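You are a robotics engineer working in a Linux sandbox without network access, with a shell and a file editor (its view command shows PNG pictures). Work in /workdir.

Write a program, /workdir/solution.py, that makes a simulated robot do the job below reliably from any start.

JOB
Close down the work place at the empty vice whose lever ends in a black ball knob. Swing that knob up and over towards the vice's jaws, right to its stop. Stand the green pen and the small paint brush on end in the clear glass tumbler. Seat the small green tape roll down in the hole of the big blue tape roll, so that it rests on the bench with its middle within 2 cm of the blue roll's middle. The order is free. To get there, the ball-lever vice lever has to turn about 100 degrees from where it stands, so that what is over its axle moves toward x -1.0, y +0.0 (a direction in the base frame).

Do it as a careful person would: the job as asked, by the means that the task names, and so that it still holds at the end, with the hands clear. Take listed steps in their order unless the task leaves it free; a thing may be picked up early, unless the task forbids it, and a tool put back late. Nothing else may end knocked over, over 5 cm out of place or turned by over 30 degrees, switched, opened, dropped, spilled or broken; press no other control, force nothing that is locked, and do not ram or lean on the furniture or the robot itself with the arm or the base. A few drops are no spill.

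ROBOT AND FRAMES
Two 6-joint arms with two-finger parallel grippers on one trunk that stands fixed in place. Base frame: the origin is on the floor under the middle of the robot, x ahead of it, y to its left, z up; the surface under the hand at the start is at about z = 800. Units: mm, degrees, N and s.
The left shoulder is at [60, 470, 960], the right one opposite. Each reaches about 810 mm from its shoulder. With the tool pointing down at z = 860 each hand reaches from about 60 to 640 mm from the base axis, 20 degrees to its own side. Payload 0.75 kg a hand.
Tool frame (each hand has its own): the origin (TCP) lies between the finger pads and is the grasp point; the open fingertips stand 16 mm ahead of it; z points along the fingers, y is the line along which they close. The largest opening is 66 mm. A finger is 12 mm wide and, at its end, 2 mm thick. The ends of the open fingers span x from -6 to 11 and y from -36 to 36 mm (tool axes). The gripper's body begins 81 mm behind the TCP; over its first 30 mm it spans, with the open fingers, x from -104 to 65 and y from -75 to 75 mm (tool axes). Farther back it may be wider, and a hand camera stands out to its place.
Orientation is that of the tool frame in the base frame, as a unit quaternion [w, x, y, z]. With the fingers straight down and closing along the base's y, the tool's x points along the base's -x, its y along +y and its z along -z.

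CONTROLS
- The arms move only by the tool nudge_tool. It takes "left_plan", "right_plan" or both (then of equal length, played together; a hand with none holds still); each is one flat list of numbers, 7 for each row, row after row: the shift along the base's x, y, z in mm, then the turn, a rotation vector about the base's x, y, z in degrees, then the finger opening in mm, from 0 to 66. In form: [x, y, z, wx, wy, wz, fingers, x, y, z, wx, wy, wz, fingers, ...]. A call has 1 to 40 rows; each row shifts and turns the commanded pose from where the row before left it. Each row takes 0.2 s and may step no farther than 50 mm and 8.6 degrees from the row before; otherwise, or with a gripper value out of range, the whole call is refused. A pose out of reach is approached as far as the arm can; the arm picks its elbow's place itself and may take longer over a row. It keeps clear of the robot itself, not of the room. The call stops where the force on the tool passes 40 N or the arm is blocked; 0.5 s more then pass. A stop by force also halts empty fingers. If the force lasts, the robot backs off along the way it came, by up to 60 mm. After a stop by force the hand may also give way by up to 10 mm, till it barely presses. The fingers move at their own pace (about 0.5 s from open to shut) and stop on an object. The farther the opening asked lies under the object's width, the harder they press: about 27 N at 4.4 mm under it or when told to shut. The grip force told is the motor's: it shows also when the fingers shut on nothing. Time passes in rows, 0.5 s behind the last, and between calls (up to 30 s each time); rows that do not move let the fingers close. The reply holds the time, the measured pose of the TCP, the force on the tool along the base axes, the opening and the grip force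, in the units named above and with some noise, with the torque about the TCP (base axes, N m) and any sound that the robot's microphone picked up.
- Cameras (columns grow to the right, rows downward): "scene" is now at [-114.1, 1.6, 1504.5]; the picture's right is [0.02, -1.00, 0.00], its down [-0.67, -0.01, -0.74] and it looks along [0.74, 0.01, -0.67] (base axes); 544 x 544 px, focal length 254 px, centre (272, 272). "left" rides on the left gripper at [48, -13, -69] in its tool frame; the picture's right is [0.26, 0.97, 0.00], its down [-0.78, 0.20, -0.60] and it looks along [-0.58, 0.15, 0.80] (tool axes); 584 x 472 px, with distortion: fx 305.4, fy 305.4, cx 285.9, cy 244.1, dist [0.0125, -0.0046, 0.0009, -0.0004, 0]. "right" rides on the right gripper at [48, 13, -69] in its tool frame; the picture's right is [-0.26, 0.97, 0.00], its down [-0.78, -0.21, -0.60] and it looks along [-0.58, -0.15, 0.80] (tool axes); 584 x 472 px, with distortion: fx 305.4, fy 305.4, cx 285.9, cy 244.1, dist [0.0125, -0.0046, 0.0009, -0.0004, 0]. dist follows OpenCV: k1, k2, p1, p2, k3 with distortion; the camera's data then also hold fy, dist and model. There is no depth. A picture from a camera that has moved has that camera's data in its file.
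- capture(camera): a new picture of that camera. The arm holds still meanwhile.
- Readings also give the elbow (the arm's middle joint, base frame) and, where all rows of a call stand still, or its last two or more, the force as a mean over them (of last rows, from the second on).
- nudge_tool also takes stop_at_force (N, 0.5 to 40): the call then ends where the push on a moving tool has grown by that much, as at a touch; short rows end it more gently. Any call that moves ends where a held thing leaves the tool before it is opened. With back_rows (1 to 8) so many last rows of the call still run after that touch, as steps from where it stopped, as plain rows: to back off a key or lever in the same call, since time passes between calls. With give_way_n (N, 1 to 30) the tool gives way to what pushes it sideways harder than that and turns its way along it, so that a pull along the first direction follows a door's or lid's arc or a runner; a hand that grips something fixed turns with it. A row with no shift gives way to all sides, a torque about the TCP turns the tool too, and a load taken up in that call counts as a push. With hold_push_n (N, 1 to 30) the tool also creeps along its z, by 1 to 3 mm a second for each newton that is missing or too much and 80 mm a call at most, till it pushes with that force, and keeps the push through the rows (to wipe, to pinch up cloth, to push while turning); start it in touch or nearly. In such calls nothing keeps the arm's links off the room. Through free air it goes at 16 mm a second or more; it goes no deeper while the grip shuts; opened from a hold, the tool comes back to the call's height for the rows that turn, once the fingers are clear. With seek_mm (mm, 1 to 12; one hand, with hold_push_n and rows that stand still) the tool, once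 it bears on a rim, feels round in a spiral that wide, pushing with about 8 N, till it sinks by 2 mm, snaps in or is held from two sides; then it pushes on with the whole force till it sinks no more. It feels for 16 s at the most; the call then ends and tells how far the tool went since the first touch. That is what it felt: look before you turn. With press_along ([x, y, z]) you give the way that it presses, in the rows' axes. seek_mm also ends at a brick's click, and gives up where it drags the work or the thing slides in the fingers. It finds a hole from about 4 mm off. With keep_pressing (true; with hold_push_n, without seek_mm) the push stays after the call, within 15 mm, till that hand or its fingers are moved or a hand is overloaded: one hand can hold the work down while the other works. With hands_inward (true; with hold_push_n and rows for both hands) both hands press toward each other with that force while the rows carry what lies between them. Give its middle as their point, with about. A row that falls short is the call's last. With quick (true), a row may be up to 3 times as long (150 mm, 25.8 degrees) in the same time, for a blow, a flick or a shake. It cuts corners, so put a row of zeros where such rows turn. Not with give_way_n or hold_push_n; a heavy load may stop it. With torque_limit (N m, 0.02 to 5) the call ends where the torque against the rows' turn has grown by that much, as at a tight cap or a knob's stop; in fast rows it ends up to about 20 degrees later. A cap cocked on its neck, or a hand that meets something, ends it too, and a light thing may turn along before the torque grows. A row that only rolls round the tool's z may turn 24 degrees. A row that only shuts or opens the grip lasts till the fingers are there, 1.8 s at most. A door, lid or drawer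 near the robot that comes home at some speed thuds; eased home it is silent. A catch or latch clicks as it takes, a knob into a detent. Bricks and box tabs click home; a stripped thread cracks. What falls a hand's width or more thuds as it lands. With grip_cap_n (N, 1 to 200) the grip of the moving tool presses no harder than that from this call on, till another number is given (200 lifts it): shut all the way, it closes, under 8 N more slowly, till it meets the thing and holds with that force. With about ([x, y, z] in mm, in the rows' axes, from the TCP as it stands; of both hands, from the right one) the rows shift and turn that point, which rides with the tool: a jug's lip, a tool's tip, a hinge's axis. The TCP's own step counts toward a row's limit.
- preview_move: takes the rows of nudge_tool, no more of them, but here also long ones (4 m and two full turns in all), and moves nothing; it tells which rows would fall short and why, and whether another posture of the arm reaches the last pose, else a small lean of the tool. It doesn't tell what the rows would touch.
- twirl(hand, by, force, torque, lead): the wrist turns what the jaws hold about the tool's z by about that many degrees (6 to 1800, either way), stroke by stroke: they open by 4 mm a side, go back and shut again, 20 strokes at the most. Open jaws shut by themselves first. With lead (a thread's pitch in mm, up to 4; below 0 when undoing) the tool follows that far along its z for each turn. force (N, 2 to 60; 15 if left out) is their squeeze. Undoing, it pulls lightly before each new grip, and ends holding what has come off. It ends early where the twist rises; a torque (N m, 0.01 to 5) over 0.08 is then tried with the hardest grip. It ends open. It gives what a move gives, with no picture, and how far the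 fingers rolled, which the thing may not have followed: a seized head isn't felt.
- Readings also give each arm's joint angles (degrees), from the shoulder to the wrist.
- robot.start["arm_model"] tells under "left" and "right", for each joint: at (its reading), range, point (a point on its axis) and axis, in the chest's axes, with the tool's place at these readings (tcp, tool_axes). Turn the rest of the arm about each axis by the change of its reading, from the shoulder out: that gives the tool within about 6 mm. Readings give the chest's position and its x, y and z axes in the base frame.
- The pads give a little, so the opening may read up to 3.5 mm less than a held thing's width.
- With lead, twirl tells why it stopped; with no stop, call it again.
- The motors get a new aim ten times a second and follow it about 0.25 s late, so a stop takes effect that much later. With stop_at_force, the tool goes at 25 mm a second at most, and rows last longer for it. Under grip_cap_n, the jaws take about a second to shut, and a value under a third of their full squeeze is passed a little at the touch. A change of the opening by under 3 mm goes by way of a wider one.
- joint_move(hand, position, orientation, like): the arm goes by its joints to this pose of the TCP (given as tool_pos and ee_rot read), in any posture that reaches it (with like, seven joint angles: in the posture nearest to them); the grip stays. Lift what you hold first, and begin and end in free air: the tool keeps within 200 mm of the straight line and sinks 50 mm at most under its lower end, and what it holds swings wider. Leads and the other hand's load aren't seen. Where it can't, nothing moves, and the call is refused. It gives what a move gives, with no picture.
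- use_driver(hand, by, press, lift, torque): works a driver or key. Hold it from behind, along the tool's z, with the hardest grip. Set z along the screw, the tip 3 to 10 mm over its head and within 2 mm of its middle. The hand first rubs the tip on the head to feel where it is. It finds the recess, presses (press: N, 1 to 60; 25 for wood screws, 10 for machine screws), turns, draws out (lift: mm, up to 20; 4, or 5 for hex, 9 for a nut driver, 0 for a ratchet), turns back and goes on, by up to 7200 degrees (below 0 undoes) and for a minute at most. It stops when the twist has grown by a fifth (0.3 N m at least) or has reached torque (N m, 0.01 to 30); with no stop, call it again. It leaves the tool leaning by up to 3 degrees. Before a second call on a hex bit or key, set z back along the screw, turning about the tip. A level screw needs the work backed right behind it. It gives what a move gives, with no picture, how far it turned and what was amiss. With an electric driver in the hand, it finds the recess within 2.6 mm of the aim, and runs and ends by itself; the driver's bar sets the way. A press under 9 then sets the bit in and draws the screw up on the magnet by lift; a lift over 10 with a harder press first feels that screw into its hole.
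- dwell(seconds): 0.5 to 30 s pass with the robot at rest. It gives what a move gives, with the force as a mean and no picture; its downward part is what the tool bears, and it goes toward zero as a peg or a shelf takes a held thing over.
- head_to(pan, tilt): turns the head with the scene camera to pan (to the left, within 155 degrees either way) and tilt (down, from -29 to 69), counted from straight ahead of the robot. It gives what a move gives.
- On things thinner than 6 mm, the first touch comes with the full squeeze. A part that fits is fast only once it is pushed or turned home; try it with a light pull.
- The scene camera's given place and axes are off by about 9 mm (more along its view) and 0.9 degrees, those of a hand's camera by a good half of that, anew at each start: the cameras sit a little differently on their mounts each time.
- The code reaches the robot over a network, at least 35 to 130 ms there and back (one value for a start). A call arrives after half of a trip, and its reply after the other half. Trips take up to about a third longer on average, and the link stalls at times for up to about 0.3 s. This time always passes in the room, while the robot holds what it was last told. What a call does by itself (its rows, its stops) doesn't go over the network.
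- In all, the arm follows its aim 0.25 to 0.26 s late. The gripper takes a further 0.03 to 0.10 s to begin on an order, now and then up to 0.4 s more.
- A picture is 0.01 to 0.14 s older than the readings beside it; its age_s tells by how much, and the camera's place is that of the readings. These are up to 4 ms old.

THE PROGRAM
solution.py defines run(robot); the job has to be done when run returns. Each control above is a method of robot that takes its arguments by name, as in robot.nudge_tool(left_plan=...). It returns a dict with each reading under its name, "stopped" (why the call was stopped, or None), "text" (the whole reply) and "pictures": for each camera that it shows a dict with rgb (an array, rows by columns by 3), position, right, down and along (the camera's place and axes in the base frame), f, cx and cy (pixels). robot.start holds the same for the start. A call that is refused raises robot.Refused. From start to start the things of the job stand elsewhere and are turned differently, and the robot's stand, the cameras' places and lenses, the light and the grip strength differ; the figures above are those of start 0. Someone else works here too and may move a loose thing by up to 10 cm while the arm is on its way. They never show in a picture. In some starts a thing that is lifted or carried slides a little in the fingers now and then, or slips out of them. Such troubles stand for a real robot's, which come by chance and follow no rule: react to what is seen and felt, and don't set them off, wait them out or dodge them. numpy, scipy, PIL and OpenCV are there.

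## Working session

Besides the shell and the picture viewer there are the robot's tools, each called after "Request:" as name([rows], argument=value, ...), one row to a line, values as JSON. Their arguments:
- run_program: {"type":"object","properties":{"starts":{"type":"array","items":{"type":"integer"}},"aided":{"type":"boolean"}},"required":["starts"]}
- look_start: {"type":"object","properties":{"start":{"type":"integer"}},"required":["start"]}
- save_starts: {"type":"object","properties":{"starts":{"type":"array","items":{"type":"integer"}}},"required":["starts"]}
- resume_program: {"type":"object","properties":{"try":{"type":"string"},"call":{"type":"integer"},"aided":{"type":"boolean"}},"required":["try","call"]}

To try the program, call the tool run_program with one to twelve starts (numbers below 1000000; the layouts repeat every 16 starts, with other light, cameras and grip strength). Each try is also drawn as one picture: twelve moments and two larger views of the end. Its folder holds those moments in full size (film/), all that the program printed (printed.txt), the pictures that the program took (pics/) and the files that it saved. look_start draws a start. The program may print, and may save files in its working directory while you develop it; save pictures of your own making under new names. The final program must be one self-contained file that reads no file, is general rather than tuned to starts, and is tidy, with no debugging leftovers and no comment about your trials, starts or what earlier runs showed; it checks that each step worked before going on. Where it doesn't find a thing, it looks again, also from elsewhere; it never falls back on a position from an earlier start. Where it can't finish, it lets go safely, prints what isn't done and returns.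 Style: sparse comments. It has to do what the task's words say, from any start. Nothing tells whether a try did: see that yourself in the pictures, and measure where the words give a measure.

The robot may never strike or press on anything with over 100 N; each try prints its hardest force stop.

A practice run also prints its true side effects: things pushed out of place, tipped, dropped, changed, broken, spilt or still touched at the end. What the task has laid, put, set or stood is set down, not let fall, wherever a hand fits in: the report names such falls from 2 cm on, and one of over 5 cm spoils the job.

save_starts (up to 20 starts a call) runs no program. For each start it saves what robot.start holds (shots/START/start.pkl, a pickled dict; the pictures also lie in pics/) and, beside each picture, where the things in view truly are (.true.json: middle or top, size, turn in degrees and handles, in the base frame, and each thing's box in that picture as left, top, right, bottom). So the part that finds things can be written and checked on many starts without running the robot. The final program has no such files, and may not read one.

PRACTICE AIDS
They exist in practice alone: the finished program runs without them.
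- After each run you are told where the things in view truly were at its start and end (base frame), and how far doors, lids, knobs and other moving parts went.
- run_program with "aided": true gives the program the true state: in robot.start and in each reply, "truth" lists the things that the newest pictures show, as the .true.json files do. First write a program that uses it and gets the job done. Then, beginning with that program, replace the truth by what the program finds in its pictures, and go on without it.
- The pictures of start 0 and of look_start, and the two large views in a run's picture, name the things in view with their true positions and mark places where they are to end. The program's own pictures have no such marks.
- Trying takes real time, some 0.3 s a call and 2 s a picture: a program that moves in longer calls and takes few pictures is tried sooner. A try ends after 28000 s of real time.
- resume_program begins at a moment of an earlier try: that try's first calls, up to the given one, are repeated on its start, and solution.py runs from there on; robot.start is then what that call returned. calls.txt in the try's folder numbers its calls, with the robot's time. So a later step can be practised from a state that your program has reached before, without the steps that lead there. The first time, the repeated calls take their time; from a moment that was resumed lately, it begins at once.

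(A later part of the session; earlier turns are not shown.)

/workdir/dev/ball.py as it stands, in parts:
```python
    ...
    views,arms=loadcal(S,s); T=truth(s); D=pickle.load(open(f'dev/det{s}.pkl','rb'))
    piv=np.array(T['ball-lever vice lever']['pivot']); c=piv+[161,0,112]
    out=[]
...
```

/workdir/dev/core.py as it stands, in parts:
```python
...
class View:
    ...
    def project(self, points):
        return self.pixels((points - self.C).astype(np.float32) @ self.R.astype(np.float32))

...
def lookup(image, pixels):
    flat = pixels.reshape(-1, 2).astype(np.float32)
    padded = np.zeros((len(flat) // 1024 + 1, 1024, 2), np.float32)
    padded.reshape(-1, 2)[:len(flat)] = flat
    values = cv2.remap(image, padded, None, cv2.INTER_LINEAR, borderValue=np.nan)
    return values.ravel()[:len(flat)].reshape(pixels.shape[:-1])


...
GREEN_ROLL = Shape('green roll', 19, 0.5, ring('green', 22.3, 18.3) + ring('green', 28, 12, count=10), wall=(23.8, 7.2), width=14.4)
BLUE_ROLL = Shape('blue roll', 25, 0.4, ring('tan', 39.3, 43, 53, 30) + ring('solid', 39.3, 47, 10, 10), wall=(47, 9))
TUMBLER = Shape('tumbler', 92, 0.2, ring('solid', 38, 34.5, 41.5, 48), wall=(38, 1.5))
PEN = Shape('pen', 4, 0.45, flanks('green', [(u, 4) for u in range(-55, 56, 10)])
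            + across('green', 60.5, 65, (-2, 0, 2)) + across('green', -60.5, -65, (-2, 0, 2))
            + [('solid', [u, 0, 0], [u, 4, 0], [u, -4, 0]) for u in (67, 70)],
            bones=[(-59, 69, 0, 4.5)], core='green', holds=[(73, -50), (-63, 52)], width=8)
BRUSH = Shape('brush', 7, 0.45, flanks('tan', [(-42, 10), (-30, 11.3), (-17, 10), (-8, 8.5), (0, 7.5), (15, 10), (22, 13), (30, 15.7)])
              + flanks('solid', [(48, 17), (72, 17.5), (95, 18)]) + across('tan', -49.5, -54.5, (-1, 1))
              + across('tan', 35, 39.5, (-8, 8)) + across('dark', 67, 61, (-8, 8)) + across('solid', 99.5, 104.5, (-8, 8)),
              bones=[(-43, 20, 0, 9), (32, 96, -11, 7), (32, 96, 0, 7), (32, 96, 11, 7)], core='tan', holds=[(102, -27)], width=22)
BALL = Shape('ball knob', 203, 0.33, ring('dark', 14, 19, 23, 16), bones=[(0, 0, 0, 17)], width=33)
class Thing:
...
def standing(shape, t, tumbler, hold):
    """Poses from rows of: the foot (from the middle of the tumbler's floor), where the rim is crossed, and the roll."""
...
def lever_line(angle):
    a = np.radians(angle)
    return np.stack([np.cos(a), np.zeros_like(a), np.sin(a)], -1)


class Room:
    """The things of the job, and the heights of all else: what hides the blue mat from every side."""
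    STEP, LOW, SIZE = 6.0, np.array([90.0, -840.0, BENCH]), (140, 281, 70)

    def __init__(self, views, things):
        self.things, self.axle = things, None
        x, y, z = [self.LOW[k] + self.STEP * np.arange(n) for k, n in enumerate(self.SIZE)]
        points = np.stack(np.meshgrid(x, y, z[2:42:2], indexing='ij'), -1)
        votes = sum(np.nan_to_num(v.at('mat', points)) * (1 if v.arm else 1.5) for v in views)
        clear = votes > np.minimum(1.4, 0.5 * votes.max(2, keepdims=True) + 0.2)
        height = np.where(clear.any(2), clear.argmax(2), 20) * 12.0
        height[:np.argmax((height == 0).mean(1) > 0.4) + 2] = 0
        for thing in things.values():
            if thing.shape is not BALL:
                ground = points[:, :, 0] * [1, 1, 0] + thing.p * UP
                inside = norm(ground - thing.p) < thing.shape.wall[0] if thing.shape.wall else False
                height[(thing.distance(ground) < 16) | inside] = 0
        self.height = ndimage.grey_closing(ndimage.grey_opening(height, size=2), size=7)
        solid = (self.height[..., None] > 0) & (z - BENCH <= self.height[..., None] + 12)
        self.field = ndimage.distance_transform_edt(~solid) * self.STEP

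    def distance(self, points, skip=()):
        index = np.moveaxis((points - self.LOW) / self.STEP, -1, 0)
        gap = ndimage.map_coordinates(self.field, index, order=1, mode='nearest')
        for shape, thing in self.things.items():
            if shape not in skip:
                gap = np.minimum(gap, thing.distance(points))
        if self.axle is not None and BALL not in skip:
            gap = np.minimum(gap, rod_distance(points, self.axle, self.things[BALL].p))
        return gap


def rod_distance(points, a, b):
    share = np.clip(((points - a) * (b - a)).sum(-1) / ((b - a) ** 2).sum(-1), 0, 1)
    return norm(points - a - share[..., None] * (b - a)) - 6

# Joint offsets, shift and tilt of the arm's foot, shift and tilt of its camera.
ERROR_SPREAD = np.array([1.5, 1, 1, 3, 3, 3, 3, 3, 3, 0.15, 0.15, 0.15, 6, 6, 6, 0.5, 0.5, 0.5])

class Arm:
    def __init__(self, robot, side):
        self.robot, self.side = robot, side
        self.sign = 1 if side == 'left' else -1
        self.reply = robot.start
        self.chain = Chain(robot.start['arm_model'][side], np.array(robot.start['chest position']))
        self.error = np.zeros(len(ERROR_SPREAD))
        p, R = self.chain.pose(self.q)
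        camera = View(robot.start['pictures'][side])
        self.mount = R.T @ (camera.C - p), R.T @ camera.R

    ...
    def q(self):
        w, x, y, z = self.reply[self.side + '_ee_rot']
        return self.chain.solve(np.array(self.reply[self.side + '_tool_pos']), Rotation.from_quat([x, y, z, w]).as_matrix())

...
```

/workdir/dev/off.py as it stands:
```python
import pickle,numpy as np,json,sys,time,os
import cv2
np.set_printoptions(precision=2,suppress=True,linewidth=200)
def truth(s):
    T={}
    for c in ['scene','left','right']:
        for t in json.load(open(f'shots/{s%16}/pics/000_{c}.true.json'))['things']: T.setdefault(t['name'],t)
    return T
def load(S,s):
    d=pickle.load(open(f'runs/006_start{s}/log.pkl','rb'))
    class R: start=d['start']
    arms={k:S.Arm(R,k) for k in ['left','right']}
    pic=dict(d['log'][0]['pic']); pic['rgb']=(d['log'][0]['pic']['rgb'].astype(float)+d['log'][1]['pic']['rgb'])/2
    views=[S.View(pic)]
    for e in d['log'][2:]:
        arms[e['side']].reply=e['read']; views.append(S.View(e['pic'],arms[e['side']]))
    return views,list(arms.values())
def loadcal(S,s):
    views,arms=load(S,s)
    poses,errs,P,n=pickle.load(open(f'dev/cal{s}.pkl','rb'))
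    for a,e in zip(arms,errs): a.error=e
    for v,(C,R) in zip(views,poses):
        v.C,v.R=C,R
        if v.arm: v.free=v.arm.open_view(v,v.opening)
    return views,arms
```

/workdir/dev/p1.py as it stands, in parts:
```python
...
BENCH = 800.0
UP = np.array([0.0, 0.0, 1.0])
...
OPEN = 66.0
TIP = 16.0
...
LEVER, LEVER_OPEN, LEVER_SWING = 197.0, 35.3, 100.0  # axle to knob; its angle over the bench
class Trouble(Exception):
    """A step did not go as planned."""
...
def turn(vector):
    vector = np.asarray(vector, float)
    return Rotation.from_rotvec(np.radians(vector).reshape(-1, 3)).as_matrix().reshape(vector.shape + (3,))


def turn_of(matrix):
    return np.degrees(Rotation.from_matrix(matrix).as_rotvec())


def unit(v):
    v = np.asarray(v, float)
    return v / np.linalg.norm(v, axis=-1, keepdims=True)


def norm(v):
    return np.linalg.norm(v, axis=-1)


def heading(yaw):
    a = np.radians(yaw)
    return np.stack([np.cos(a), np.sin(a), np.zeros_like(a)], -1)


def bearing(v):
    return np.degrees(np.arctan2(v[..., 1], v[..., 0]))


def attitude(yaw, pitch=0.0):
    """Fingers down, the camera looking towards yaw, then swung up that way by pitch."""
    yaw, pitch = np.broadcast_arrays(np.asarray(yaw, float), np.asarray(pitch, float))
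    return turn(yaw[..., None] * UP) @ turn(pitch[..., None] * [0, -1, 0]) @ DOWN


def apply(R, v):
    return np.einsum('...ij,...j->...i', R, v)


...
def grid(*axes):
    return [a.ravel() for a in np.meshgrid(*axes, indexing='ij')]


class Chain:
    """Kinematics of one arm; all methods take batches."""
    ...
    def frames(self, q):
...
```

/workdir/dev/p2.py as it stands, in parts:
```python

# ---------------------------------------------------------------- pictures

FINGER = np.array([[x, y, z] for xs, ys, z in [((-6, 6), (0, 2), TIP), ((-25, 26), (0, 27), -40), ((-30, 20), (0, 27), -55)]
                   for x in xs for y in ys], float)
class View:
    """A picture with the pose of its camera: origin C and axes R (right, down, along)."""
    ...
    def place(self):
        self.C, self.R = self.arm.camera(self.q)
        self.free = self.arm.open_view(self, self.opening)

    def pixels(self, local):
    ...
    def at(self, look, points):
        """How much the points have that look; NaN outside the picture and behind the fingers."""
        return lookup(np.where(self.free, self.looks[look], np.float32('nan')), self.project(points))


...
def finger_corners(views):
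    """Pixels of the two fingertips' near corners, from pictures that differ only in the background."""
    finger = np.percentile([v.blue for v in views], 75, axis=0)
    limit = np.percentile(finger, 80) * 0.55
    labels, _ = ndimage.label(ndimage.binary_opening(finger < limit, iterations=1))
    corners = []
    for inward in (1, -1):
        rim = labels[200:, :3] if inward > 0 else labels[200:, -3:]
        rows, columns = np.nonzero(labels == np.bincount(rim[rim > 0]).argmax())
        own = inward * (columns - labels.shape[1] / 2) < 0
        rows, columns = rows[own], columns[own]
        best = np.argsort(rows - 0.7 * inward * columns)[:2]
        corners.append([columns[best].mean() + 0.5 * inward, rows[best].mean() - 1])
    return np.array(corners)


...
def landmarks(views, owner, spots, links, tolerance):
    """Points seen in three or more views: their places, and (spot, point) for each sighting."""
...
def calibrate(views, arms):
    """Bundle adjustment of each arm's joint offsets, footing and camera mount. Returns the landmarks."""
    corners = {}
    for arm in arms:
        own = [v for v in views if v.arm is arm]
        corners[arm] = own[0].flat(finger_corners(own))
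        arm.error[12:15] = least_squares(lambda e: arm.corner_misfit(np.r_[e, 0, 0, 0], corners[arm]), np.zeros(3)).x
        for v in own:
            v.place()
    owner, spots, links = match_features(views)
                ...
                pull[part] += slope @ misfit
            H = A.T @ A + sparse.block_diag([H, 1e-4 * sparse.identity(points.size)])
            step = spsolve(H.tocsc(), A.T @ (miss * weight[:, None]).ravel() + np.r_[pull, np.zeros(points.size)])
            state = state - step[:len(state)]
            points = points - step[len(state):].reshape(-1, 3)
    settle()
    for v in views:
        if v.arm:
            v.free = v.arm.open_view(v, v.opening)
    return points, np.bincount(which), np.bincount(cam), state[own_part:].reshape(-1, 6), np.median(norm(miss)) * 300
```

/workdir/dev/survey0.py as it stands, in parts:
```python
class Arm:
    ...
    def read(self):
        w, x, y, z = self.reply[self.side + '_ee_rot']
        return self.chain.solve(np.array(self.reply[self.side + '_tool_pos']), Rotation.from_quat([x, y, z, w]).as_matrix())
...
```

View /workdir/dev/a.png

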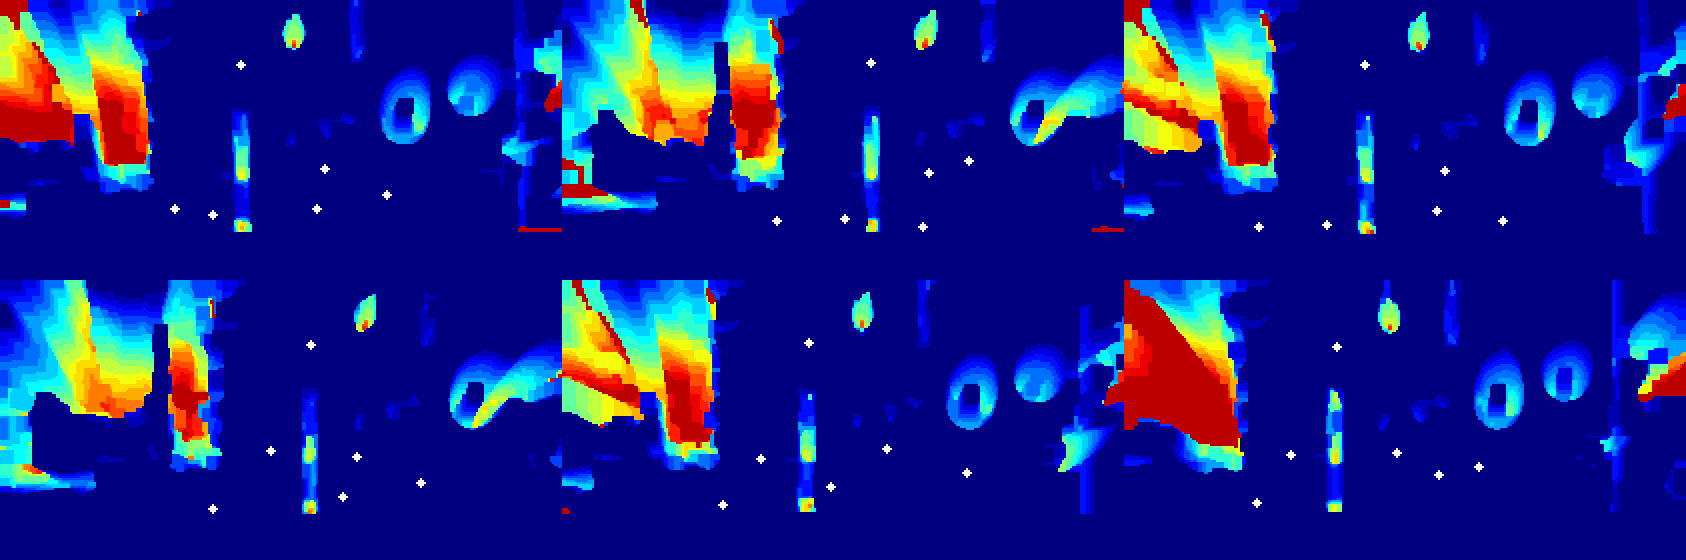

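```bash
cd /workdir; cat > dev/vice.py <<'E'
from off import *
import core as S
rows=[]
def cut(v,P):
    return np.nan_to_num(np.stack([S.lookup(v.rgb[...,k].copy(),v.project(P)) for k in (2,1,0)],-1)).astype(np.uint8).copy()
for s,i in ((3,19),(7,7)):
    views,arms=loadcal(S,s); piv=np.array(truth(s)['ball-lever vice lever']['pivot'])
    x,z=np.meshgrid(np.arange(-400,100,0.5),np.arange(80,-100,-0.5)); im=cut(views[i],piv+np.stack([x,0*x,z],-1))
    for k in range(0,1000,100): im[-10:,k]=255; im[:10,k]=255
    for k in range(0,360,40): im[k,:10]=255
    cv2.circle(im,(800,160),4,(0,0,255),1); rows.append(im)
views,arms=loadcal(S,3); piv=np.array(truth(3)['ball-lever vice lever']['pivot'])
x,y=np.meshgrid(np.arange(-400,100,0.5),np.arange(60,-60,-0.5)); im=cut(views[4],piv+np.stack([x,y,0*x+25],-1))
for k in range(0,240,40): im[k,:10]=255
rows.append(im)
cv2.imwrite('dev/a.png',np.vstack(rows))
E
python3 dev/vice.py
```

```text
(no output)
```

View /workdir/dev/a.png

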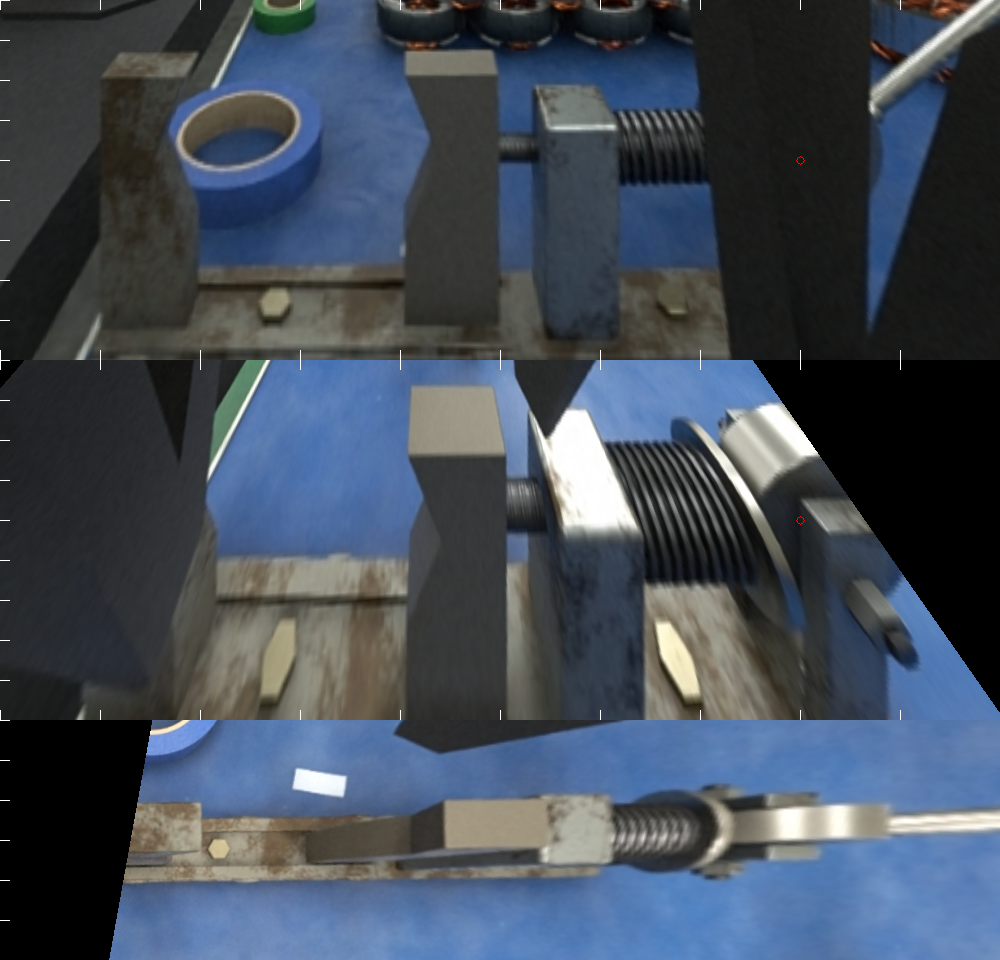

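```bash
cd /workdir; python3 - <<'E'
s=open('dev/p2b.py').read()
old=s[s.index("class Room:"):s.index("def rod_distance")]
new='''class Room:
    """The things of the job, the vice, and the heights of all else: what hides the blue mat from every side."""
    STEP, LOW, SIZE = 6.0, np.array([90.0, -840.0, BENCH]), (140, 281, 70)
    VICE = [(-352, -148, 15, 49), (-150, 45, 25, 30)]  # boxes about the axle: from x, to x, half width, top

    def __init__(self, views, things):
        self.things = things
        x, y, z = [self.LOW[k] + self.STEP * np.arange(n) for k, n in enumerate(self.SIZE)]
        points = np.stack(np.meshgrid(x, y, z[2:42:2], indexing='ij'), -1)
        votes = sum(np.nan_to_num(v.at('mat', points)) * (1 if v.arm else 1.5) for v in views)
        clear = votes > np.minimum(1.4, 0.5 * votes.max(2, keepdims=True) + 0.2)
        height = np.where(clear.any(2), clear.argmax(2), 20) * 12.0
        height[:np.argmax((height == 0).mean(1) > 0.4) + 2] = 0
        for shape, thing in things.items():
            ground = points[:, :, 0] * [1, 1, 0] + thing.p * UP
            if shape is not BALL:
                height[norm(ground - thing.p) < sum(shape.wall) + 16 if shape.wall else thing.distance(ground) < 16] = 0
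        self.height = ndimage.grey_closing(ndimage.grey_opening(height, size=2), size=7)
        self.axle = things[BALL].p - LEVER * lever_line(LEVER_OPEN) if BALL in things else None
        for near, far, half, top in self.VICE if BALL in things else ():
            d = points[:, :, 0] - self.axle
            box = (d[..., 0] > near) & (d[..., 0] < far) & (np.abs(d[..., 1]) < half)
            self.height[box] = self.axle[2] + top - BENCH - 6
        solid = (self.height[..., None] > 0) & (z - BENCH <= self.height[..., None] + 9)
        self.field = ndimage.distance_transform_edt(~solid) * self.STEP

    def distance(self, points, skip=()):
        index = np.moveaxis((points - self.LOW) / self.STEP, -1, 0)
        gap = ndimage.map_coordinates(self.field, index, order=1, mode='nearest')
        for shape, thing in self.things.items():
            if shape not in skip:
                gap = np.minimum(gap, thing.distance(points))
        if BALL in self.things and BALL not in skip:
            gap = np.minimum(gap, rod_distance(points, self.axle, self.things[BALL].p))
        return gap


'''
s=s.replace(old,new)
open('dev/p2b.py','w').write(s)
s=open('dev/p2.py').read()
s=s.replace("    return points, np.bincount(which), np.bincount(cam), state[own_part:].reshape(-1, 6), np.median(norm(miss)) * 300\n","")
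s=s.replace(" Returns the landmarks.","")
open('dev/p2.py','w').write(s)
E
cat > dev/p3.py <<'E'


# ---------------------------------------------------------------- arms

# Joint offsets, shift and tilt of the arm's foot, shift and tilt of its camera.
ERROR_SPREAD = np.array([1.5, 1, 1, 3, 3, 3, 3, 3, 3, 0.15, 0.15, 0.15, 6, 6, 6, 0.5, 0.5, 0.5])

# The gripper as spheres (x, y, z, radius) in the tool frame; the finger's y counts from its pad.
BODY = np.array([[x, y, -94, 13] for x in (-12, 12) for y in np.linspace(-62, 62, 7)]
                + [[x, 0, -104, 25] for x in (-82, -60, -38)] + [[47, y, -88, 20] for y in (-13, 13)]
                + [[35, 0, -115, 25], [0, 0, -125, 40], [0, 0, -160, 36], [0, 0, -200, 42]], float)
CLAW = np.array([[x * min(5 + 0.31 * d, 24), y * min(2 + 0.39 * d, 26), TIP - d, 0]
                 for d in (0, 10, 22, 36, 50, 62, 78) for x, y in ((-1, 0), (1, 0), (-1, 1), (0, 1), (1, 1))])


def hand_spheres(opening):
    claw = CLAW + [0, opening / 2, 0, 0]
    return np.vstack([BODY, claw, claw * [1, -1, 1, 1]])


def between(stations, count):
    return np.vstack([np.linspace(a, b, count, endpoint=False) for a, b in zip(stations, stations[1:])] + [stations[-1]])


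class Arm:
    """One arm. Joint angles are as the motors read them; poses are the true ones."""

    def __init__(self, robot, side):
        self.robot, self.side = robot, side
        self.sign = 1 if side == 'left' else -1
        self.reply = robot.start
        self.chain = Chain(robot.start['arm_model'][side], np.array(robot.start['chest position']))
        self.error = np.zeros(len(ERROR_SPREAD))
        self.eye = View(robot.start['pictures'][side])
        p, R = self.chain.pose(self.q)
        self.mount = R.T @ (self.eye.C - p), R.T @ self.eye.R
        self.aim, self.grip, self.load = None, OPEN, None
        self.drag = np.zeros((2, 6))

    @property
    def q(self):
        w, x, y, z = self.reply[self.side + '_ee_rot']
        return self.chain.solve(np.array(self.reply[self.side + '_tool_pos']), Rotation.from_quat([x, y, z, w]).as_matrix())

    @property
    def opening(self):
        return self.reply[self.side + '_opening']

    def pose(self, q=None, error=None):
        error = self.error if error is None else error
        p, R = self.chain.pose((self.q if q is None else q) + error[:6])
        foot, tilt = self.chain.points[1], turn(error[9:12])
        return (p - foot) @ tilt.T + foot + error[6:9], tilt @ R

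    def solve(self, p, R):
        foot, tilt = self.chain.points[1], turn(self.error[9:12])
        return self.chain.solve((p - foot - self.error[6:9]) @ tilt + foot, tilt.T @ R) - self.error[:6]

    def strain(self, q):
        """Grows near joint limits, a straight elbow and a straight wrist; infinite beyond them."""
        low, high = np.maximum(self.chain.low, [-180, -180, 22, -150, 7, -180]), np.minimum(self.chain.high, [180, 180, 180, 150, 180, 180])
        room = np.nan_to_num(np.minimum(q - low, high - q), nan=-1)
        soft = (np.maximum(1 - room / [10, 10, 25, 60, 25, 12], 0) ** 2).sum(-1)
        return np.where(room.min(-1) > 2, 3 * soft, np.inf)

    # The hand camera.

    def lens(self, error=None):
        error = self.error[12:] if error is None else error
        return self.mount[0] + error[:3], turn(error[3:]) @ self.mount[1]

    def camera(self, q, error=None):
        error = self.error if error is None else error
        (p, R), (offset, axes) = self.pose(q, error), self.lens(error[12:])
        return p + R @ offset, R @ axes

    def camera_slopes(self, q):
        C, R = self.camera(q)
        changed = [self.camera(q, self.error + 0.01 * e) for e in np.eye(len(self.error))]
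        return np.stack([np.c_[c - C, turn_of(r @ np.swapaxes(R, 1, 2))] for c, r in changed], -1) / 0.01

    def corner_misfit(self, error, corners):
        offset, axes = self.lens(error)
        local = (np.array([[5, -OPEN / 2, TIP], [5, OPEN / 2, TIP]]) - offset) @ axes
        return 300 * (local[:, :2] / local[:, 2:] - corners).ravel()

    def open_view(self, opening):
        """The part of the camera's picture that the fingers leave free."""
        hidden = np.zeros(self.eye.rgb.shape[:2], np.uint8)
        offset, axes = self.lens()
        for side in (-1, 1):
            local = ((FINGER + [0, opening / 2, 0]) * [1, side, 1] - offset) @ axes
            outline = cv2.convexHull(self.eye.pixels(local).astype(np.int32))
            cv2.fillConvexPoly(hidden, outline, 1)
            cv2.polylines(hidden, [outline], True, 1, 7)
        return hidden == 0

    def look(self):
        return View(self.robot.capture(camera=self.side)['pictures'][self.side], self)

    # Motion.

    def lead(self, q, way):
        """How far the command must lie beyond q to carry the arm's weight and, moving that way, overcome its friction."""
        p, R, axes, points = self.chain.frames(q)
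        torque = np.zeros(q.shape)
        for centre, mass, count in ((points[..., 2, :], 0.8, 2), (points[..., 4, :], 0.6, 3), (p - 110 * R[..., 2], 0.75, 6)):
            torque[..., :count] += (axes * np.cross(centre[..., None, :] - points, -0.0098 * mass * UP)).sum(-1)[..., :count]
        sag = torque * [0, 0.175, 0, 0.6, 0, 0] + [0, 0.09, 0.32, 0, 0, 0]
        friction = np.abs(torque) * [0, 0.075, 0, 0, 0, 0] + [0.15, 0.52, 0.4, 0.12, 0.2, 0.22]
        return way * friction - sag + (self.drag[0] * (1 - way) + self.drag[1] * (1 + way)) / 2

    def jump(self, q):
        """A joint move, after which the commanded pose is known."""
        aim = q + self.lead(q, 0)
        p, R = self.chain.pose(aim)
        x, y, z, w = Rotation.from_matrix(R).as_quat()
        self.reply = self.robot.joint_move(hand=self.side, position=p.tolist(), orientation=[w, x, y, z], like=np.insert(aim, 2, 0).tolist())
        self.aim = aim

    def steps(self, path):
        p, R = self.chain.pose(path)
        return np.c_[np.diff(p, axis=0), turn_of(R[1:] @ np.swapaxes(R[:-1], 1, 2))]

    def send(self, aims, **options):
        if self.aim is None:
            self.jump(self.q)
        path = np.vstack([self.aim, aims])
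        rows = self.steps(path)
        parts = np.maximum(norm(rows[:, :3]) / 44, norm(rows[:, 3:]) / 7.8).astype(int) + 1
        path = np.vstack([between(pair, n)[:-1] for pair, n in zip(zip(path, path[1:]), parts)] + [path[-1]])
        rows = np.c_[self.steps(path), np.full(len(path) - 1, self.grip)]
        for chunk in np.array_split(rows, (len(rows) + 39) // 40):
            self.reply = self.robot.nudge_tool(**{self.side + '_plan': chunk.ravel().tolist()}, **options)
            if self.reply['stopped']:
                self.aim = None
                raise Trouble(f"the {self.side} arm stopped: {self.reply['stopped']}")
        self.aim = path[-1]

    def follow(self, path, pace=32.0, learn=True):
        """Leads the joints through the path, at most pace millimetres a row."""
        path = between(np.vstack([self.q, path]), 8)
        if not np.isfinite(path).all():
            raise Trouble('the way is out of reach')
        rows = self.steps(path)
        length = np.r_[0, np.cumsum(np.maximum(norm(rows[:, :3]), 4.6 * norm(rows[:, 3:])) + 1e-9)]
        share = np.cumsum(np.r_[0, 0.5, np.ones(int(length[-1] / pace)), 0.5, 0.15])
        path = np.stack([np.interp(share / share[-1] * length[-1], length, joint) for joint in path.T], 1)
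        way = np.clip(np.diff(path, axis=0) / np.diff(share)[:, None] / 0.04, -1, 1)
        aims = path[1:] + self.lead(path[1:], way)
        self.send(np.vstack([aims, aims[-1]]))
        for side in (0, 1) if learn else ():
            moved = way[-1] * (2 * side - 1) > 0.9
            self.drag[side] = np.clip(self.drag[side] + 0.7 * moved * (path[-1] - self.q), -0.7, 0.7)

    def straight(self, p, R=None):
        start, axes = self.pose()
        share = np.linspace(0, 1, 9)[1:, None]
        return self.solve(start + share * (p - start), turn(share * turn_of((axes if R is None else R) @ axes.T)) @ axes)

    def settle(self, p, R, tolerance=1.0, tries=4):
        """Corrects until the tool is at the pose; returns how far off it stays."""
        for _ in range(tries):
            if norm(self.pose()[0] - p) < tolerance:
                break
            self.follow(self.solve(p, R))
        return norm(self.pose()[0] - p)

    def glide(self, p, R=None, pace=14.0, learn=True):
        self.follow(self.straight(p, R), pace, learn)

    def squeeze(self, grip, **options):
        """Moves the fingers while the joints rest."""
        self.grip = float(np.clip(grip, 0, OPEN))
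        self.send(np.tile(self.q + self.lead(self.q, 0), (6, 1)), **options)

    def carried(self):
        p, R = self.pose()
        return Thing(self.load.shape, p + R @ self.load.p, R @ self.load.R)
E
sed -i 's/self.arm.open_view(self, self.opening)/self.arm.open_view(self.opening)/; s/v.arm.open_view(v, v.opening)/v.arm.open_view(v.opening)/' dev/p2.py
cat > dev/p4.py <<'E'


# ---------------------------------------------------------------- planning

class Planner:
    """Weighs postures against the arm's limits and the obstacles."""

    def __init__(self, room):
        self.room = room

    def gap(self, arm, q, opening, skip=(), load=None):
        """Least clearance of the hand, forearm and load. That of fingers and load counts for more."""
        p, R = arm.pose(q)
        spheres = hand_spheres(opening)
        if load and len(load.shape.spheres):
            spheres = np.vstack([spheres, load.spheres()])
        elif load:
            spheres = np.vstack([spheres, np.c_[load.p + (24 * heading(np.arange(0, 360, 45)) - 10 * UP) @ load.R.T, np.full(8, 9)]])
        elbow, wrist = np.moveaxis(arm.chain.frames(q + arm.error[:6])[3][..., [2, 4], :], -2, 0)
        forearm = np.stack([wrist + share * (elbow - wrist) for share in (0.2, 0.4, 0.6)], -2)
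        points = np.concatenate([forearm, p[..., None, :] + spheres[:, :3] @ np.swapaxes(R, -1, -2)], -2)
        radii, bulky = np.r_[36, 36, 36, spheres[:, 3]], np.arange(len(spheres) + 3) < len(BODY) + 3
        gap = np.minimum(self.room.distance(points, skip), np.where(bulky, points[..., 2] - BENCH, np.inf)) - radii
        return (gap * np.where(bulky, 1, 2.5)).min(-1)

    def cost(self, arm, q, opening, skip=(), load=None):
        cost = arm.strain(q)
        ok = np.isfinite(cost)
        if ok.any():
            gap = self.gap(arm, q[ok], opening, skip, load)
            cost[ok] += np.where(gap > 2, 8 * np.maximum(1 - gap / 32, 0) ** 2, np.inf)
        return cost

    def route(self, arm, goal):
        """Joint stations to the goal, lifting the arm at the shoulder where that gives more room."""
        lift, options = np.eye(6)[1], []
        for first, last in zip(*grid(*[[0, 6, 14, 26]] * 2)):
            stations = np.array([arm.q, arm.q - first * lift, goal - last * lift, goal])
            path = np.vstack([between(stations[:2], 3)[1:], between(stations[1:3], 24), between(stations[2:], 3)[:-1]])
            if stations[:, 1].min() > arm.chain.low[1] + 2:
                gap = self.gap(arm, path, max(arm.opening, arm.grip), load=arm.load)
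                over = arm.pose(path)[0][:, 2].min() - min(arm.pose(stations[[0, 3]])[0][:, 2])
                options.append(((np.maximum(1 - gap / 45, 0) ** 3).sum() + 0.012 * (first + last) - 0.02 * min(over, 0), gap.min(), stations))
        _, gap, stations = min(options, key=lambda option: option[0])
        if gap < min(0, self.gap(arm, arm.q, arm.opening, load=arm.load) - 1):
            raise Trouble('no free way for the arm')
        return stations[1:]

    def viewpoints(self, arm, thing, count, near=None, distance=200):
        """Postures from which the hand camera has the thing in clear sight, from different sides."""
        yaw, pitch, reach = grid(np.arange(-180, 180, 15), np.arange(-30, 81, 15), [distance, distance + 50])
        R, (offset, axes) = attitude(yaw, pitch), arm.lens()
        sight = apply(R, unit([-0.22, -offset[1] / distance, 1]))
        middle = thing.p + thing.R @ thing.shape.points.mean(0)
        C = middle - reach[:, None] * sight
        q = arm.solve(C - apply(R, offset), R)
        marks = thing.p + thing.shape.points @ thing.R.T
        free = arm.open_view(arm.opening).astype(np.float32)
        seen = np.nan_to_num(lookup(free, arm.eye.pixels((marks - C[:, None]) @ (R @ axes)))).mean(1)
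        rays = marks[::4, None] + np.linspace(0.08, 0.7, 12)[:, None] * (C[:, None, None] - marks[::4, None])
        hidden = (self.room.distance(rays, [thing.shape]).min(2) < 4).mean(1)
        slant = 0 if thing.shape is BALL else np.maximum(np.degrees(np.arccos(-sight[:, 2])) - 20, 0) / 12
        cost = self.cost(arm, q, max(arm.opening, arm.grip), load=arm.load) + 8 * (1 - seen) + 8 * hidden + slant + (reach - distance) / 80
        cost = cost + np.nan_to_num(np.abs(q - (arm.q if near is None else near)).max(1)) / 50
        if arm.load and len(arm.load.shape.spheres):
            lowest = (arm.pose(np.nan_to_num(q))[0][:, None] + arm.load.spheres()[:, :3] @ np.swapaxes(R, 1, 2))[..., 2].min(1)
            cost[lowest < BENCH + 40] = np.inf
        chosen = []
        while len(chosen) < count and np.isfinite(cost).any():
            k = cost.argmin()
            chosen.append(q[k])
            cost = cost + 12 * np.maximum(1 - norm(sight - sight[k]) / 0.45, 0)
        if not chosen:
            raise Trouble(f'no place to see the {thing.shape.name} from')
        return chosen

    def grasps(self, thing):
        """Candidate tool poses on a thing that lies on the bench, with the thing's lower end in its own frame."""
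        shape = thing.shape
        floor = thing.p[2] - shape.z + BENCH
        if shape is GREEN_ROLL:
            side, flip, tilt = grid(np.arange(0, 360, 20), [-90, 90], [-15, 0, 15])
            spot, R, tips = thing.p + shape.wall[0] * heading(side), attitude(side + flip, tilt), floor + 9.5
            feet = np.zeros(len(side))
        else:
            k, tilt, twist = grid(np.arange(len(shape.holds)), [-25, -15, -5], [0, -7, 7])
            feet, grips = np.array(shape.holds, float)[k].T
            spot, tips = thing.p + grips[:, None] * thing.R[:, 0], floor + 1.0
            R = attitude(bearing(thing.R[:, 0]) + np.where(feet > 0, 180, 0) + twist, tilt)
            spot[:, 2] = thing.p[2]
        p = spot - 11 * R[..., 2]
        p[:, 2] = tips - TIP * R[:, 2, 2] + 5 * np.abs(R[:, 2, 0])
        return p, R, feet

    def rests(self, load, foot, goal):
        """Candidate tool poses in which the load rests in the goal thing, and how far from ideal each is."""
        if load.shape is GREEN_ROLL:
            R = turn(np.arange(0, 360, 15)[:, None] * UP) @ load.R.T
            outward = unit(apply(R, -load.p) * [1, 1, 0])
            p = goal.p + (GREEN_ROLL.z - BLUE_ROLL.z) * UP - 3.5 * outward - apply(R, load.p)
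            return p, R, np.zeros(len(p))
        if load.shape is BRUSH:
            lean, roll, along, aside = grid(np.arange(0, 360, 15), [0, 180], [4], [0])
        else:
            lean, roll, along, aside = grid(np.arange(0, 360, 30), np.arange(0, 360, 30), [0, 12], [0])
        t = np.c_[(along[:, None] * heading(lean))[:, :2], np.full(len(lean), 3), (RIM_CROSSING[load.shape] * heading(lean))[:, :2], lean + roll]
        p, R = standing(load.shape, t, goal, (foot, 0))
        R = R @ load.R.T
        return p - apply(R, load.p), R, along / 24

    def placing(self, arm, load, foot, goal):
        """The best resting pose for the load: (cost, position, axes)."""
        p, R, cost = self.rests(load, foot, goal)
        width, rise = load.shape.width, RISE[goal.shape]
        loose = (goal.shape,) if goal.shape is BLUE_ROLL else ()
        cost = cost + self.cost(arm, arm.solve(p, R), width + 14, (load.shape, *loose))
        for share in (0, 0.3, 0.6, 1):
            ok = np.isfinite(cost)
            if ok.any():
                cost[ok] += 0.4 * self.cost(arm, arm.solve(p[ok] + share * rise * UP, R[ok]), width, (load.shape, goal.shape), load)
        ok = np.isfinite(cost)
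        if ok.any() and not loose:
            cost[ok] += 0.4 * self.cost(arm, arm.solve(p[ok] - 55 * R[ok][..., 2], R[ok]), width + 14, (load.shape,))
        k = cost.argmin()
        return cost[k], p[k], R[k]

    def picking(self, arms, thing, goal):
        """The best way to take the thing so that it can be put in the goal: (arm, position, axes, lower end)."""
        p, R, feet = self.grasps(thing)
        options = []
        for arm in arms:
            opening = thing.shape.width + SPREAD[thing.shape]
            cost = self.cost(arm, arm.solve(p, R), opening, [thing.shape])
            cost = cost + 0.5 * self.cost(arm, arm.solve(p + HOVER * UP, R), opening, [thing.shape])
            cost = cost + 0.3 * arm.strain(arm.solve(p + 2.5 * HOVER * UP, R)).clip(0, 10)
            skew = np.abs(R[..., 1] @ thing.R[:, 0]) * 12 if thing.shape.holds else np.abs(R[:, 2, 0]) * 3
            cost = cost + skew + 0.3 * (feet < 0)
            for k in np.argsort(cost)[:5]:
                if np.isfinite(cost[k]):
                    total = cost[k] + self.placing(arm, in_hand(thing, p[k], R[k]), feet[k], goal)[0]
                    options.append((total, arm, p[k], R[k], feet[k]))
        best = min(options, key=lambda option: option[0], default=[np.inf])
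        if not np.isfinite(best[0]):
            raise Trouble(f'no way to reach the {thing.shape.name}')
        return best[1:]

    def swing(self, arm, start):
        """The best hold on the knob: (cost, tool axes as a function of the lever's angle)."""
        skew, first, last = grid(np.arange(-50, 51, 10), np.arange(50, 111, 6), np.arange(110, 191, 10))

        def axes(angle, k=slice(None)):
            rod = lever_line(angle)
            ahead, side = lever_line(angle + 90), np.array([0.0, 1.0, 0.0])
            b = np.radians(skew[k])[..., None]
            a = np.radians(first[k] + (last[k] - first[k]) * (angle - LEVER_OPEN) / LEVER_SWING)[..., None]
            y = np.cos(b) * side + np.sin(b) * ahead
            z = np.cos(a) * rod + np.sin(a) * np.cross(rod, y) * -1
            return np.stack([np.cross(y, z), y, z], -1)

        cost = np.zeros(len(skew))
        angles = np.linspace(start, LEVER_OPEN + LEVER_SWING + 6, 7)
        for angle, back in [(start, 50), *[(angle, 0) for angle in angles], (angles[-1], 60)]:
            R, knob = axes(angle), self.room.axle + LEVER * lever_line(angle)
            p = knob - (KNOB_DEPTH + back) * R[..., 2]
            body = p[:, None] + BODY[:, :3] @ np.swapaxes(R, 1, 2)
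            gap = (rod_distance(body, self.room.axle, knob) - BODY[:, 3]).min(1)
            cost = cost + self.cost(arm, arm.solve(p, R), OPEN, [BALL]) + np.where(gap > 3, 8 * np.maximum(1 - gap / 25, 0) ** 2, np.inf)
        cost = cost + np.abs(skew) / 40 + np.abs(last - first) / 80
        best = cost.argmin()
        return cost[best], lambda angle: axes(angle, best)


HOVER = 40.0
KNOB_DEPTH = 0.0
SPREAD = {GREEN_ROLL: 15, PEN: 24, BRUSH: 22}
RISE = {BLUE_ROLL: 45, TUMBLER: 110}
RIM_CROSSING = {BRUSH: 22, PEN: 26}


def in_hand(thing, p, R):
    """The thing in the frame of a tool that closes on it at this pose."""
    where, axes = R.T @ (thing.p - p), R.T @ thing.R
    if thing.shape.holds:
        grip = where - (where @ axes[:, 0]) * axes[:, 0]
        long = unit(axes[:, 0] * [1, 0, 1])
        where = grip * [1, 0, 1] + (where @ axes[:, 0]) * long
        side = np.array([0, np.sign(axes[1, 1]), 0])
        axes = np.c_[long, side, np.cross(long, side)]
    else:
        where[1] = np.sign(where[1]) * np.sqrt(max(thing.shape.wall[0] ** 2 - where[0] ** 2, 0))
    return Thing(thing.shape, where, axes)
E
cat > dev/t4.py <<'E'
from off import *
import core as S
SH={sh.name:sh for sh in (S.GREEN_ROLL,S.BLUE_ROLL,S.TUMBLER,S.PEN,S.BRUSH,S.BALL)}
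def pitch(R): return np.degrees(np.arccos(-R[2,2]))
for s in map(int,sys.argv[1:]):
    views,arms=loadcal(S,s); t0=time.time()
    things={SH[n]:S.Thing(SH[n],p,R) for n,(p,R) in pickle.load(open(f'dev/det{s}.pkl','rb')).items()}
    room=S.Room(views,things); P=S.Planner(room); out=[]
    for a in arms: a.reply=dict(a.reply)
    for sh,g in ((S.GREEN_ROLL,S.BLUE_ROLL),(S.BRUSH,S.TUMBLER),(S.PEN,S.TUMBLER)):
        try:
            arm,p,R,foot=P.picking(arms,things[sh],things[g]); load=S.in_hand(things[sh],p,R)
            c,p2,R2=P.placing(arm,load,foot,things[g]); q=arm.solve(p,R); q2=arm.solve(p2,R2)
            out.append('%s t%2.0f gap%3.0f s%.1f > c%.1f p%2.0f gap%3.0f J5 %3.0f'%(arm.side[0],pitch(R),P.gap(arm,q,sh.width+S.SPREAD[sh],[sh]),arm.strain(q),c,pitch(R2),P.gap(arm,q2,sh.width+14,[sh,S.BLUE_ROLL]),q2[4]))
            things[sh]=S.Thing(sh,p2+R2@load.p,R2@load.R)
        except S.Trouble as e: out.append(str(e))
    c,arm,axes=min([(*P.swing(a,S.LEVER_OPEN)[:1],a,P.swing(a,S.LEVER_OPEN)[1]) for a in arms],key=lambda o:o[0])
    qs=[arm.solve(room.axle+S.LEVER*S.lever_line(a),axes(a)) for a in (35.3,85,135.3)]
    print(s,' | '.join(out),'| lever',arm.side[0],'%.1f'%c,qs[0].round(),qs[2].round(),'%.0fs'%(time.time()-t0))
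E
cat dev/p1.py dev/p2.py dev/p2b.py dev/p3.py dev/p4.py > dev/core.py
export OMP_NUM_THREADS=1 OPENBLAS_NUM_THREADS=1; python3 dev/t4.py 1 2 3 4 5 6 > /tmp/a.txt 2>&1 & python3 dev/t4.py 7 8 9 10 11 12 > /tmp/b.txt 2>&1; wait; cat /tmp/a.txt /tmp/b.txt
```

```text
Traceback (most recent call last):
  File "/workdir/dev/t4.py", line 6, in <module>
    views,arms=loadcal(S,s); t0=time.time()
               ~~~~~~~^^^^^
  File "/workdir/dev/off.py", line 24, in loadcal
    if v.arm: v.free=v.arm.open_view(v,v.opening)
                     ~~~~~~~~~~~~~~~^^^^^^^^^^^^^
TypeError: Arm.open_view() takes 2 positional arguments but 3 were given
Traceback (most recent call last):
  File "/workdir/dev/t4.py", line 6, in <module>
    views,arms=loadcal(S,s); t0=time.time()
               ~~~~~~~^^^^^
  File "/workdir/dev/off.py", line 24, in loadcal
    if v.arm: v.free=v.arm.open_view(v,v.opening)
                     ~~~~~~~~~~~~~~~^^^^^^^^^^^^^
TypeError: Arm.open_view() takes 2 positional arguments but 3 were given
```

```bash
cd /workdir; sed -i 's/open_view(v,v.opening)/open_view(v.opening)/' dev/off.py; sed -i 's/np.sin(a) \* np.cross(rod, y) \* -1/np.sin(a) * np.cross(y, rod)/' dev/p4.py; cat dev/p1.py dev/p2.py dev/p2b.py dev/p3.py dev/p4.py > dev/core.py
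export OMP_NUM_THREADS=1 OPENBLAS_NUM_THREADS=1; python3 dev/t4.py 1 2 3 4 5 6 > /tmp/a.txt 2>&1 & python3 dev/t4.py 7 8 9 10 11 12 > /tmp/b.txt 2>&1; wait; cat /tmp/a.txt /tmp/b.txt
```

```text
/workdir/dev/t4.py:4: RuntimeWarning: invalid value encountered in arccos
  def pitch(R): return np.degrees(np.arccos(-R[2,2]))
1 l t 0 gap 48 s0.0 > c3.3 p 0 gap 18 J5  43 | r t15 gap 48 s0.4 > c0.2 p63 gap 42 J5  66 | r t 5 gap 48 s0.0 > c1.3 p80 gap 34 J5  83 | lever l 3.2 [ 34.  59.  30. -48.  31.  61.] [ 61.  12. 104. -79.  50.  96.] 3s
2 l tnan gap 48 s0.0 > c5.0 pnan gap 15 J5  67 | r t15 gap 40 s0.0 > c0.2 p63 gap 42 J5  66 | r t25 gap 48 s0.0 > c1.2 p75 gap 48 J5  84 | lever r 5.5 [ 24.  62.  29.  61.  23. -20.] [ 58.  15.  91. -53.  50.  37.] 3s
3 l t 0 gap 41 s0.0 > c0.0 p 0 gap 33 J5  40 | r t 5 gap 48 s0.0 > c0.2 p97 gap 48 J5  98 | r t 5 gap 48 s0.0 > c1.5 p85 gap 46 J5  89 | lever l 2.9 [ 33.  56.  35. -47.  28.  64.] [ 59.  11.  99. -58.  49.  81.] 3s
4 l t 0 gap 38 s0.0 > c0.0 p 0 gap 46 J5  52 | r t25 gap 48 s0.0 > c0.2 p53 gap 48 J5  63 | r t 5 gap 48 s0.0 > c1.3 p80 gap 34 J5  72 | lever l 2.8 [ 34.  57.  33. -49.  31.  63.] [ 61.  12. 103. -77.  51.  96.] 3s
5 l t 0 gap 32 s0.0 > c0.0 p 0 gap 37 J5  75 | r t25 gap 48 s0.0 > c0.2 p53 gap 42 J5  56 | r t 5 gap 48 s0.0 > c1.2 p80 gap 34 J5  86 | lever r 4.8 [ 24.  59.  36.  73.  20. -34.] [ 58.  14.  93. -51.  47.  33.] 4s
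6 l t 0 gap 48 s0.0 > c0.0 p 0 gap 35 J5  47 | r t25 gap 48 s0.0 > c0.2 p53 gap 45 J5  66 | r t 5 gap 46 s0.0 > c1.3 p80 gap 34 J5  75 | lever l 3.0 [ 33.  58.  31. -46.  32.  60.] [ 60.  12. 104. -76.  51.  95.] 3s
/workdir/dev/t4.py:4: RuntimeWarning: invalid value encountered in arccos
  def pitch(R): return np.degrees(np.arccos(-R[2,2]))
7 l t 0 gap 34 s0.0 > c0.0 p 0 gap 48 J5  45 | r t 5 gap 48 s0.0 > c0.3 p73 gap 27 J5  75 | r t25 gap 48 s0.0 > c1.3 p73 gap 48 J5  69 | lever l 3.8 [ 22.  59.  32.  58.  29. -24.] [ 57.  10.  98. -55.  45.  32.] 3s
8 l t 0 gap 48 s0.0 > c0.0 p 0 gap 40 J5  53 | r t 5 gap  8 s0.0 > c0.2 p97 gap 41 J5  98 | r t25 gap 48 s0.0 > c1.3 p70 gap 48 J5  52 | lever l 3.8 [ 22.  57.  39.  79.  23. -39.] [ 55.  11.  97. -52.  47.  36.] 3s
9 l t 0 gap 36 s0.0 > c0.0 p 0 gap 45 J5  46 | r t25 gap 46 s0.0 > c0.2 p53 gap 48 J5  46 | r t25 gap 48 s0.0 > c1.2 p73 gap 48 J5  67 | lever l 1.2 [ 30.  47.  49. -54.  34.  54.] [ 56.   1. 119. -87.  49. 105.] 3s
10 l t 0 gap 48 s0.0 > c0.0 p 0 gap 37 J5  71 | r t 5 gap 42 s0.0 > c0.3 p73 gap 28 J5  70 | r t15 gap 39 s0.0 > c1.2 p70 gap 45 J5  78 | lever r 4.4 [ 23.  60.  31.  60.  26. -20.] [ 58.  13.  95. -50.  45.  33.] 3s
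11 l t 0 gap 35 s0.0 > c0.0 p 0 gap 47 J5  61 | r t 5 gap 11 s0.0 > c0.2 p97 gap 48 J5  99 | r t25 gap 48 s0.0 > c2.3 p65 gap 30 J5  46 | lever r 4.8 [ 26.  60.  34.  64.  21. -28.] [ 60.  15.  92. -58.  49.  37.] 4s
12 l tnan gap 33 s0.0 > c0.0 pnan gap 32 J5  72 | r t25 gap 48 s0.0 > c0.2 p77 gap 48 J5  78 | r t25 gap 48 s0.0 > c4.4 p57 gap 22 J5  24 | lever r 4.2 [ 25.  59.  33.  55.  24. -27.] [ 60.  13.  95. -57.  44.  29.] 3s
```

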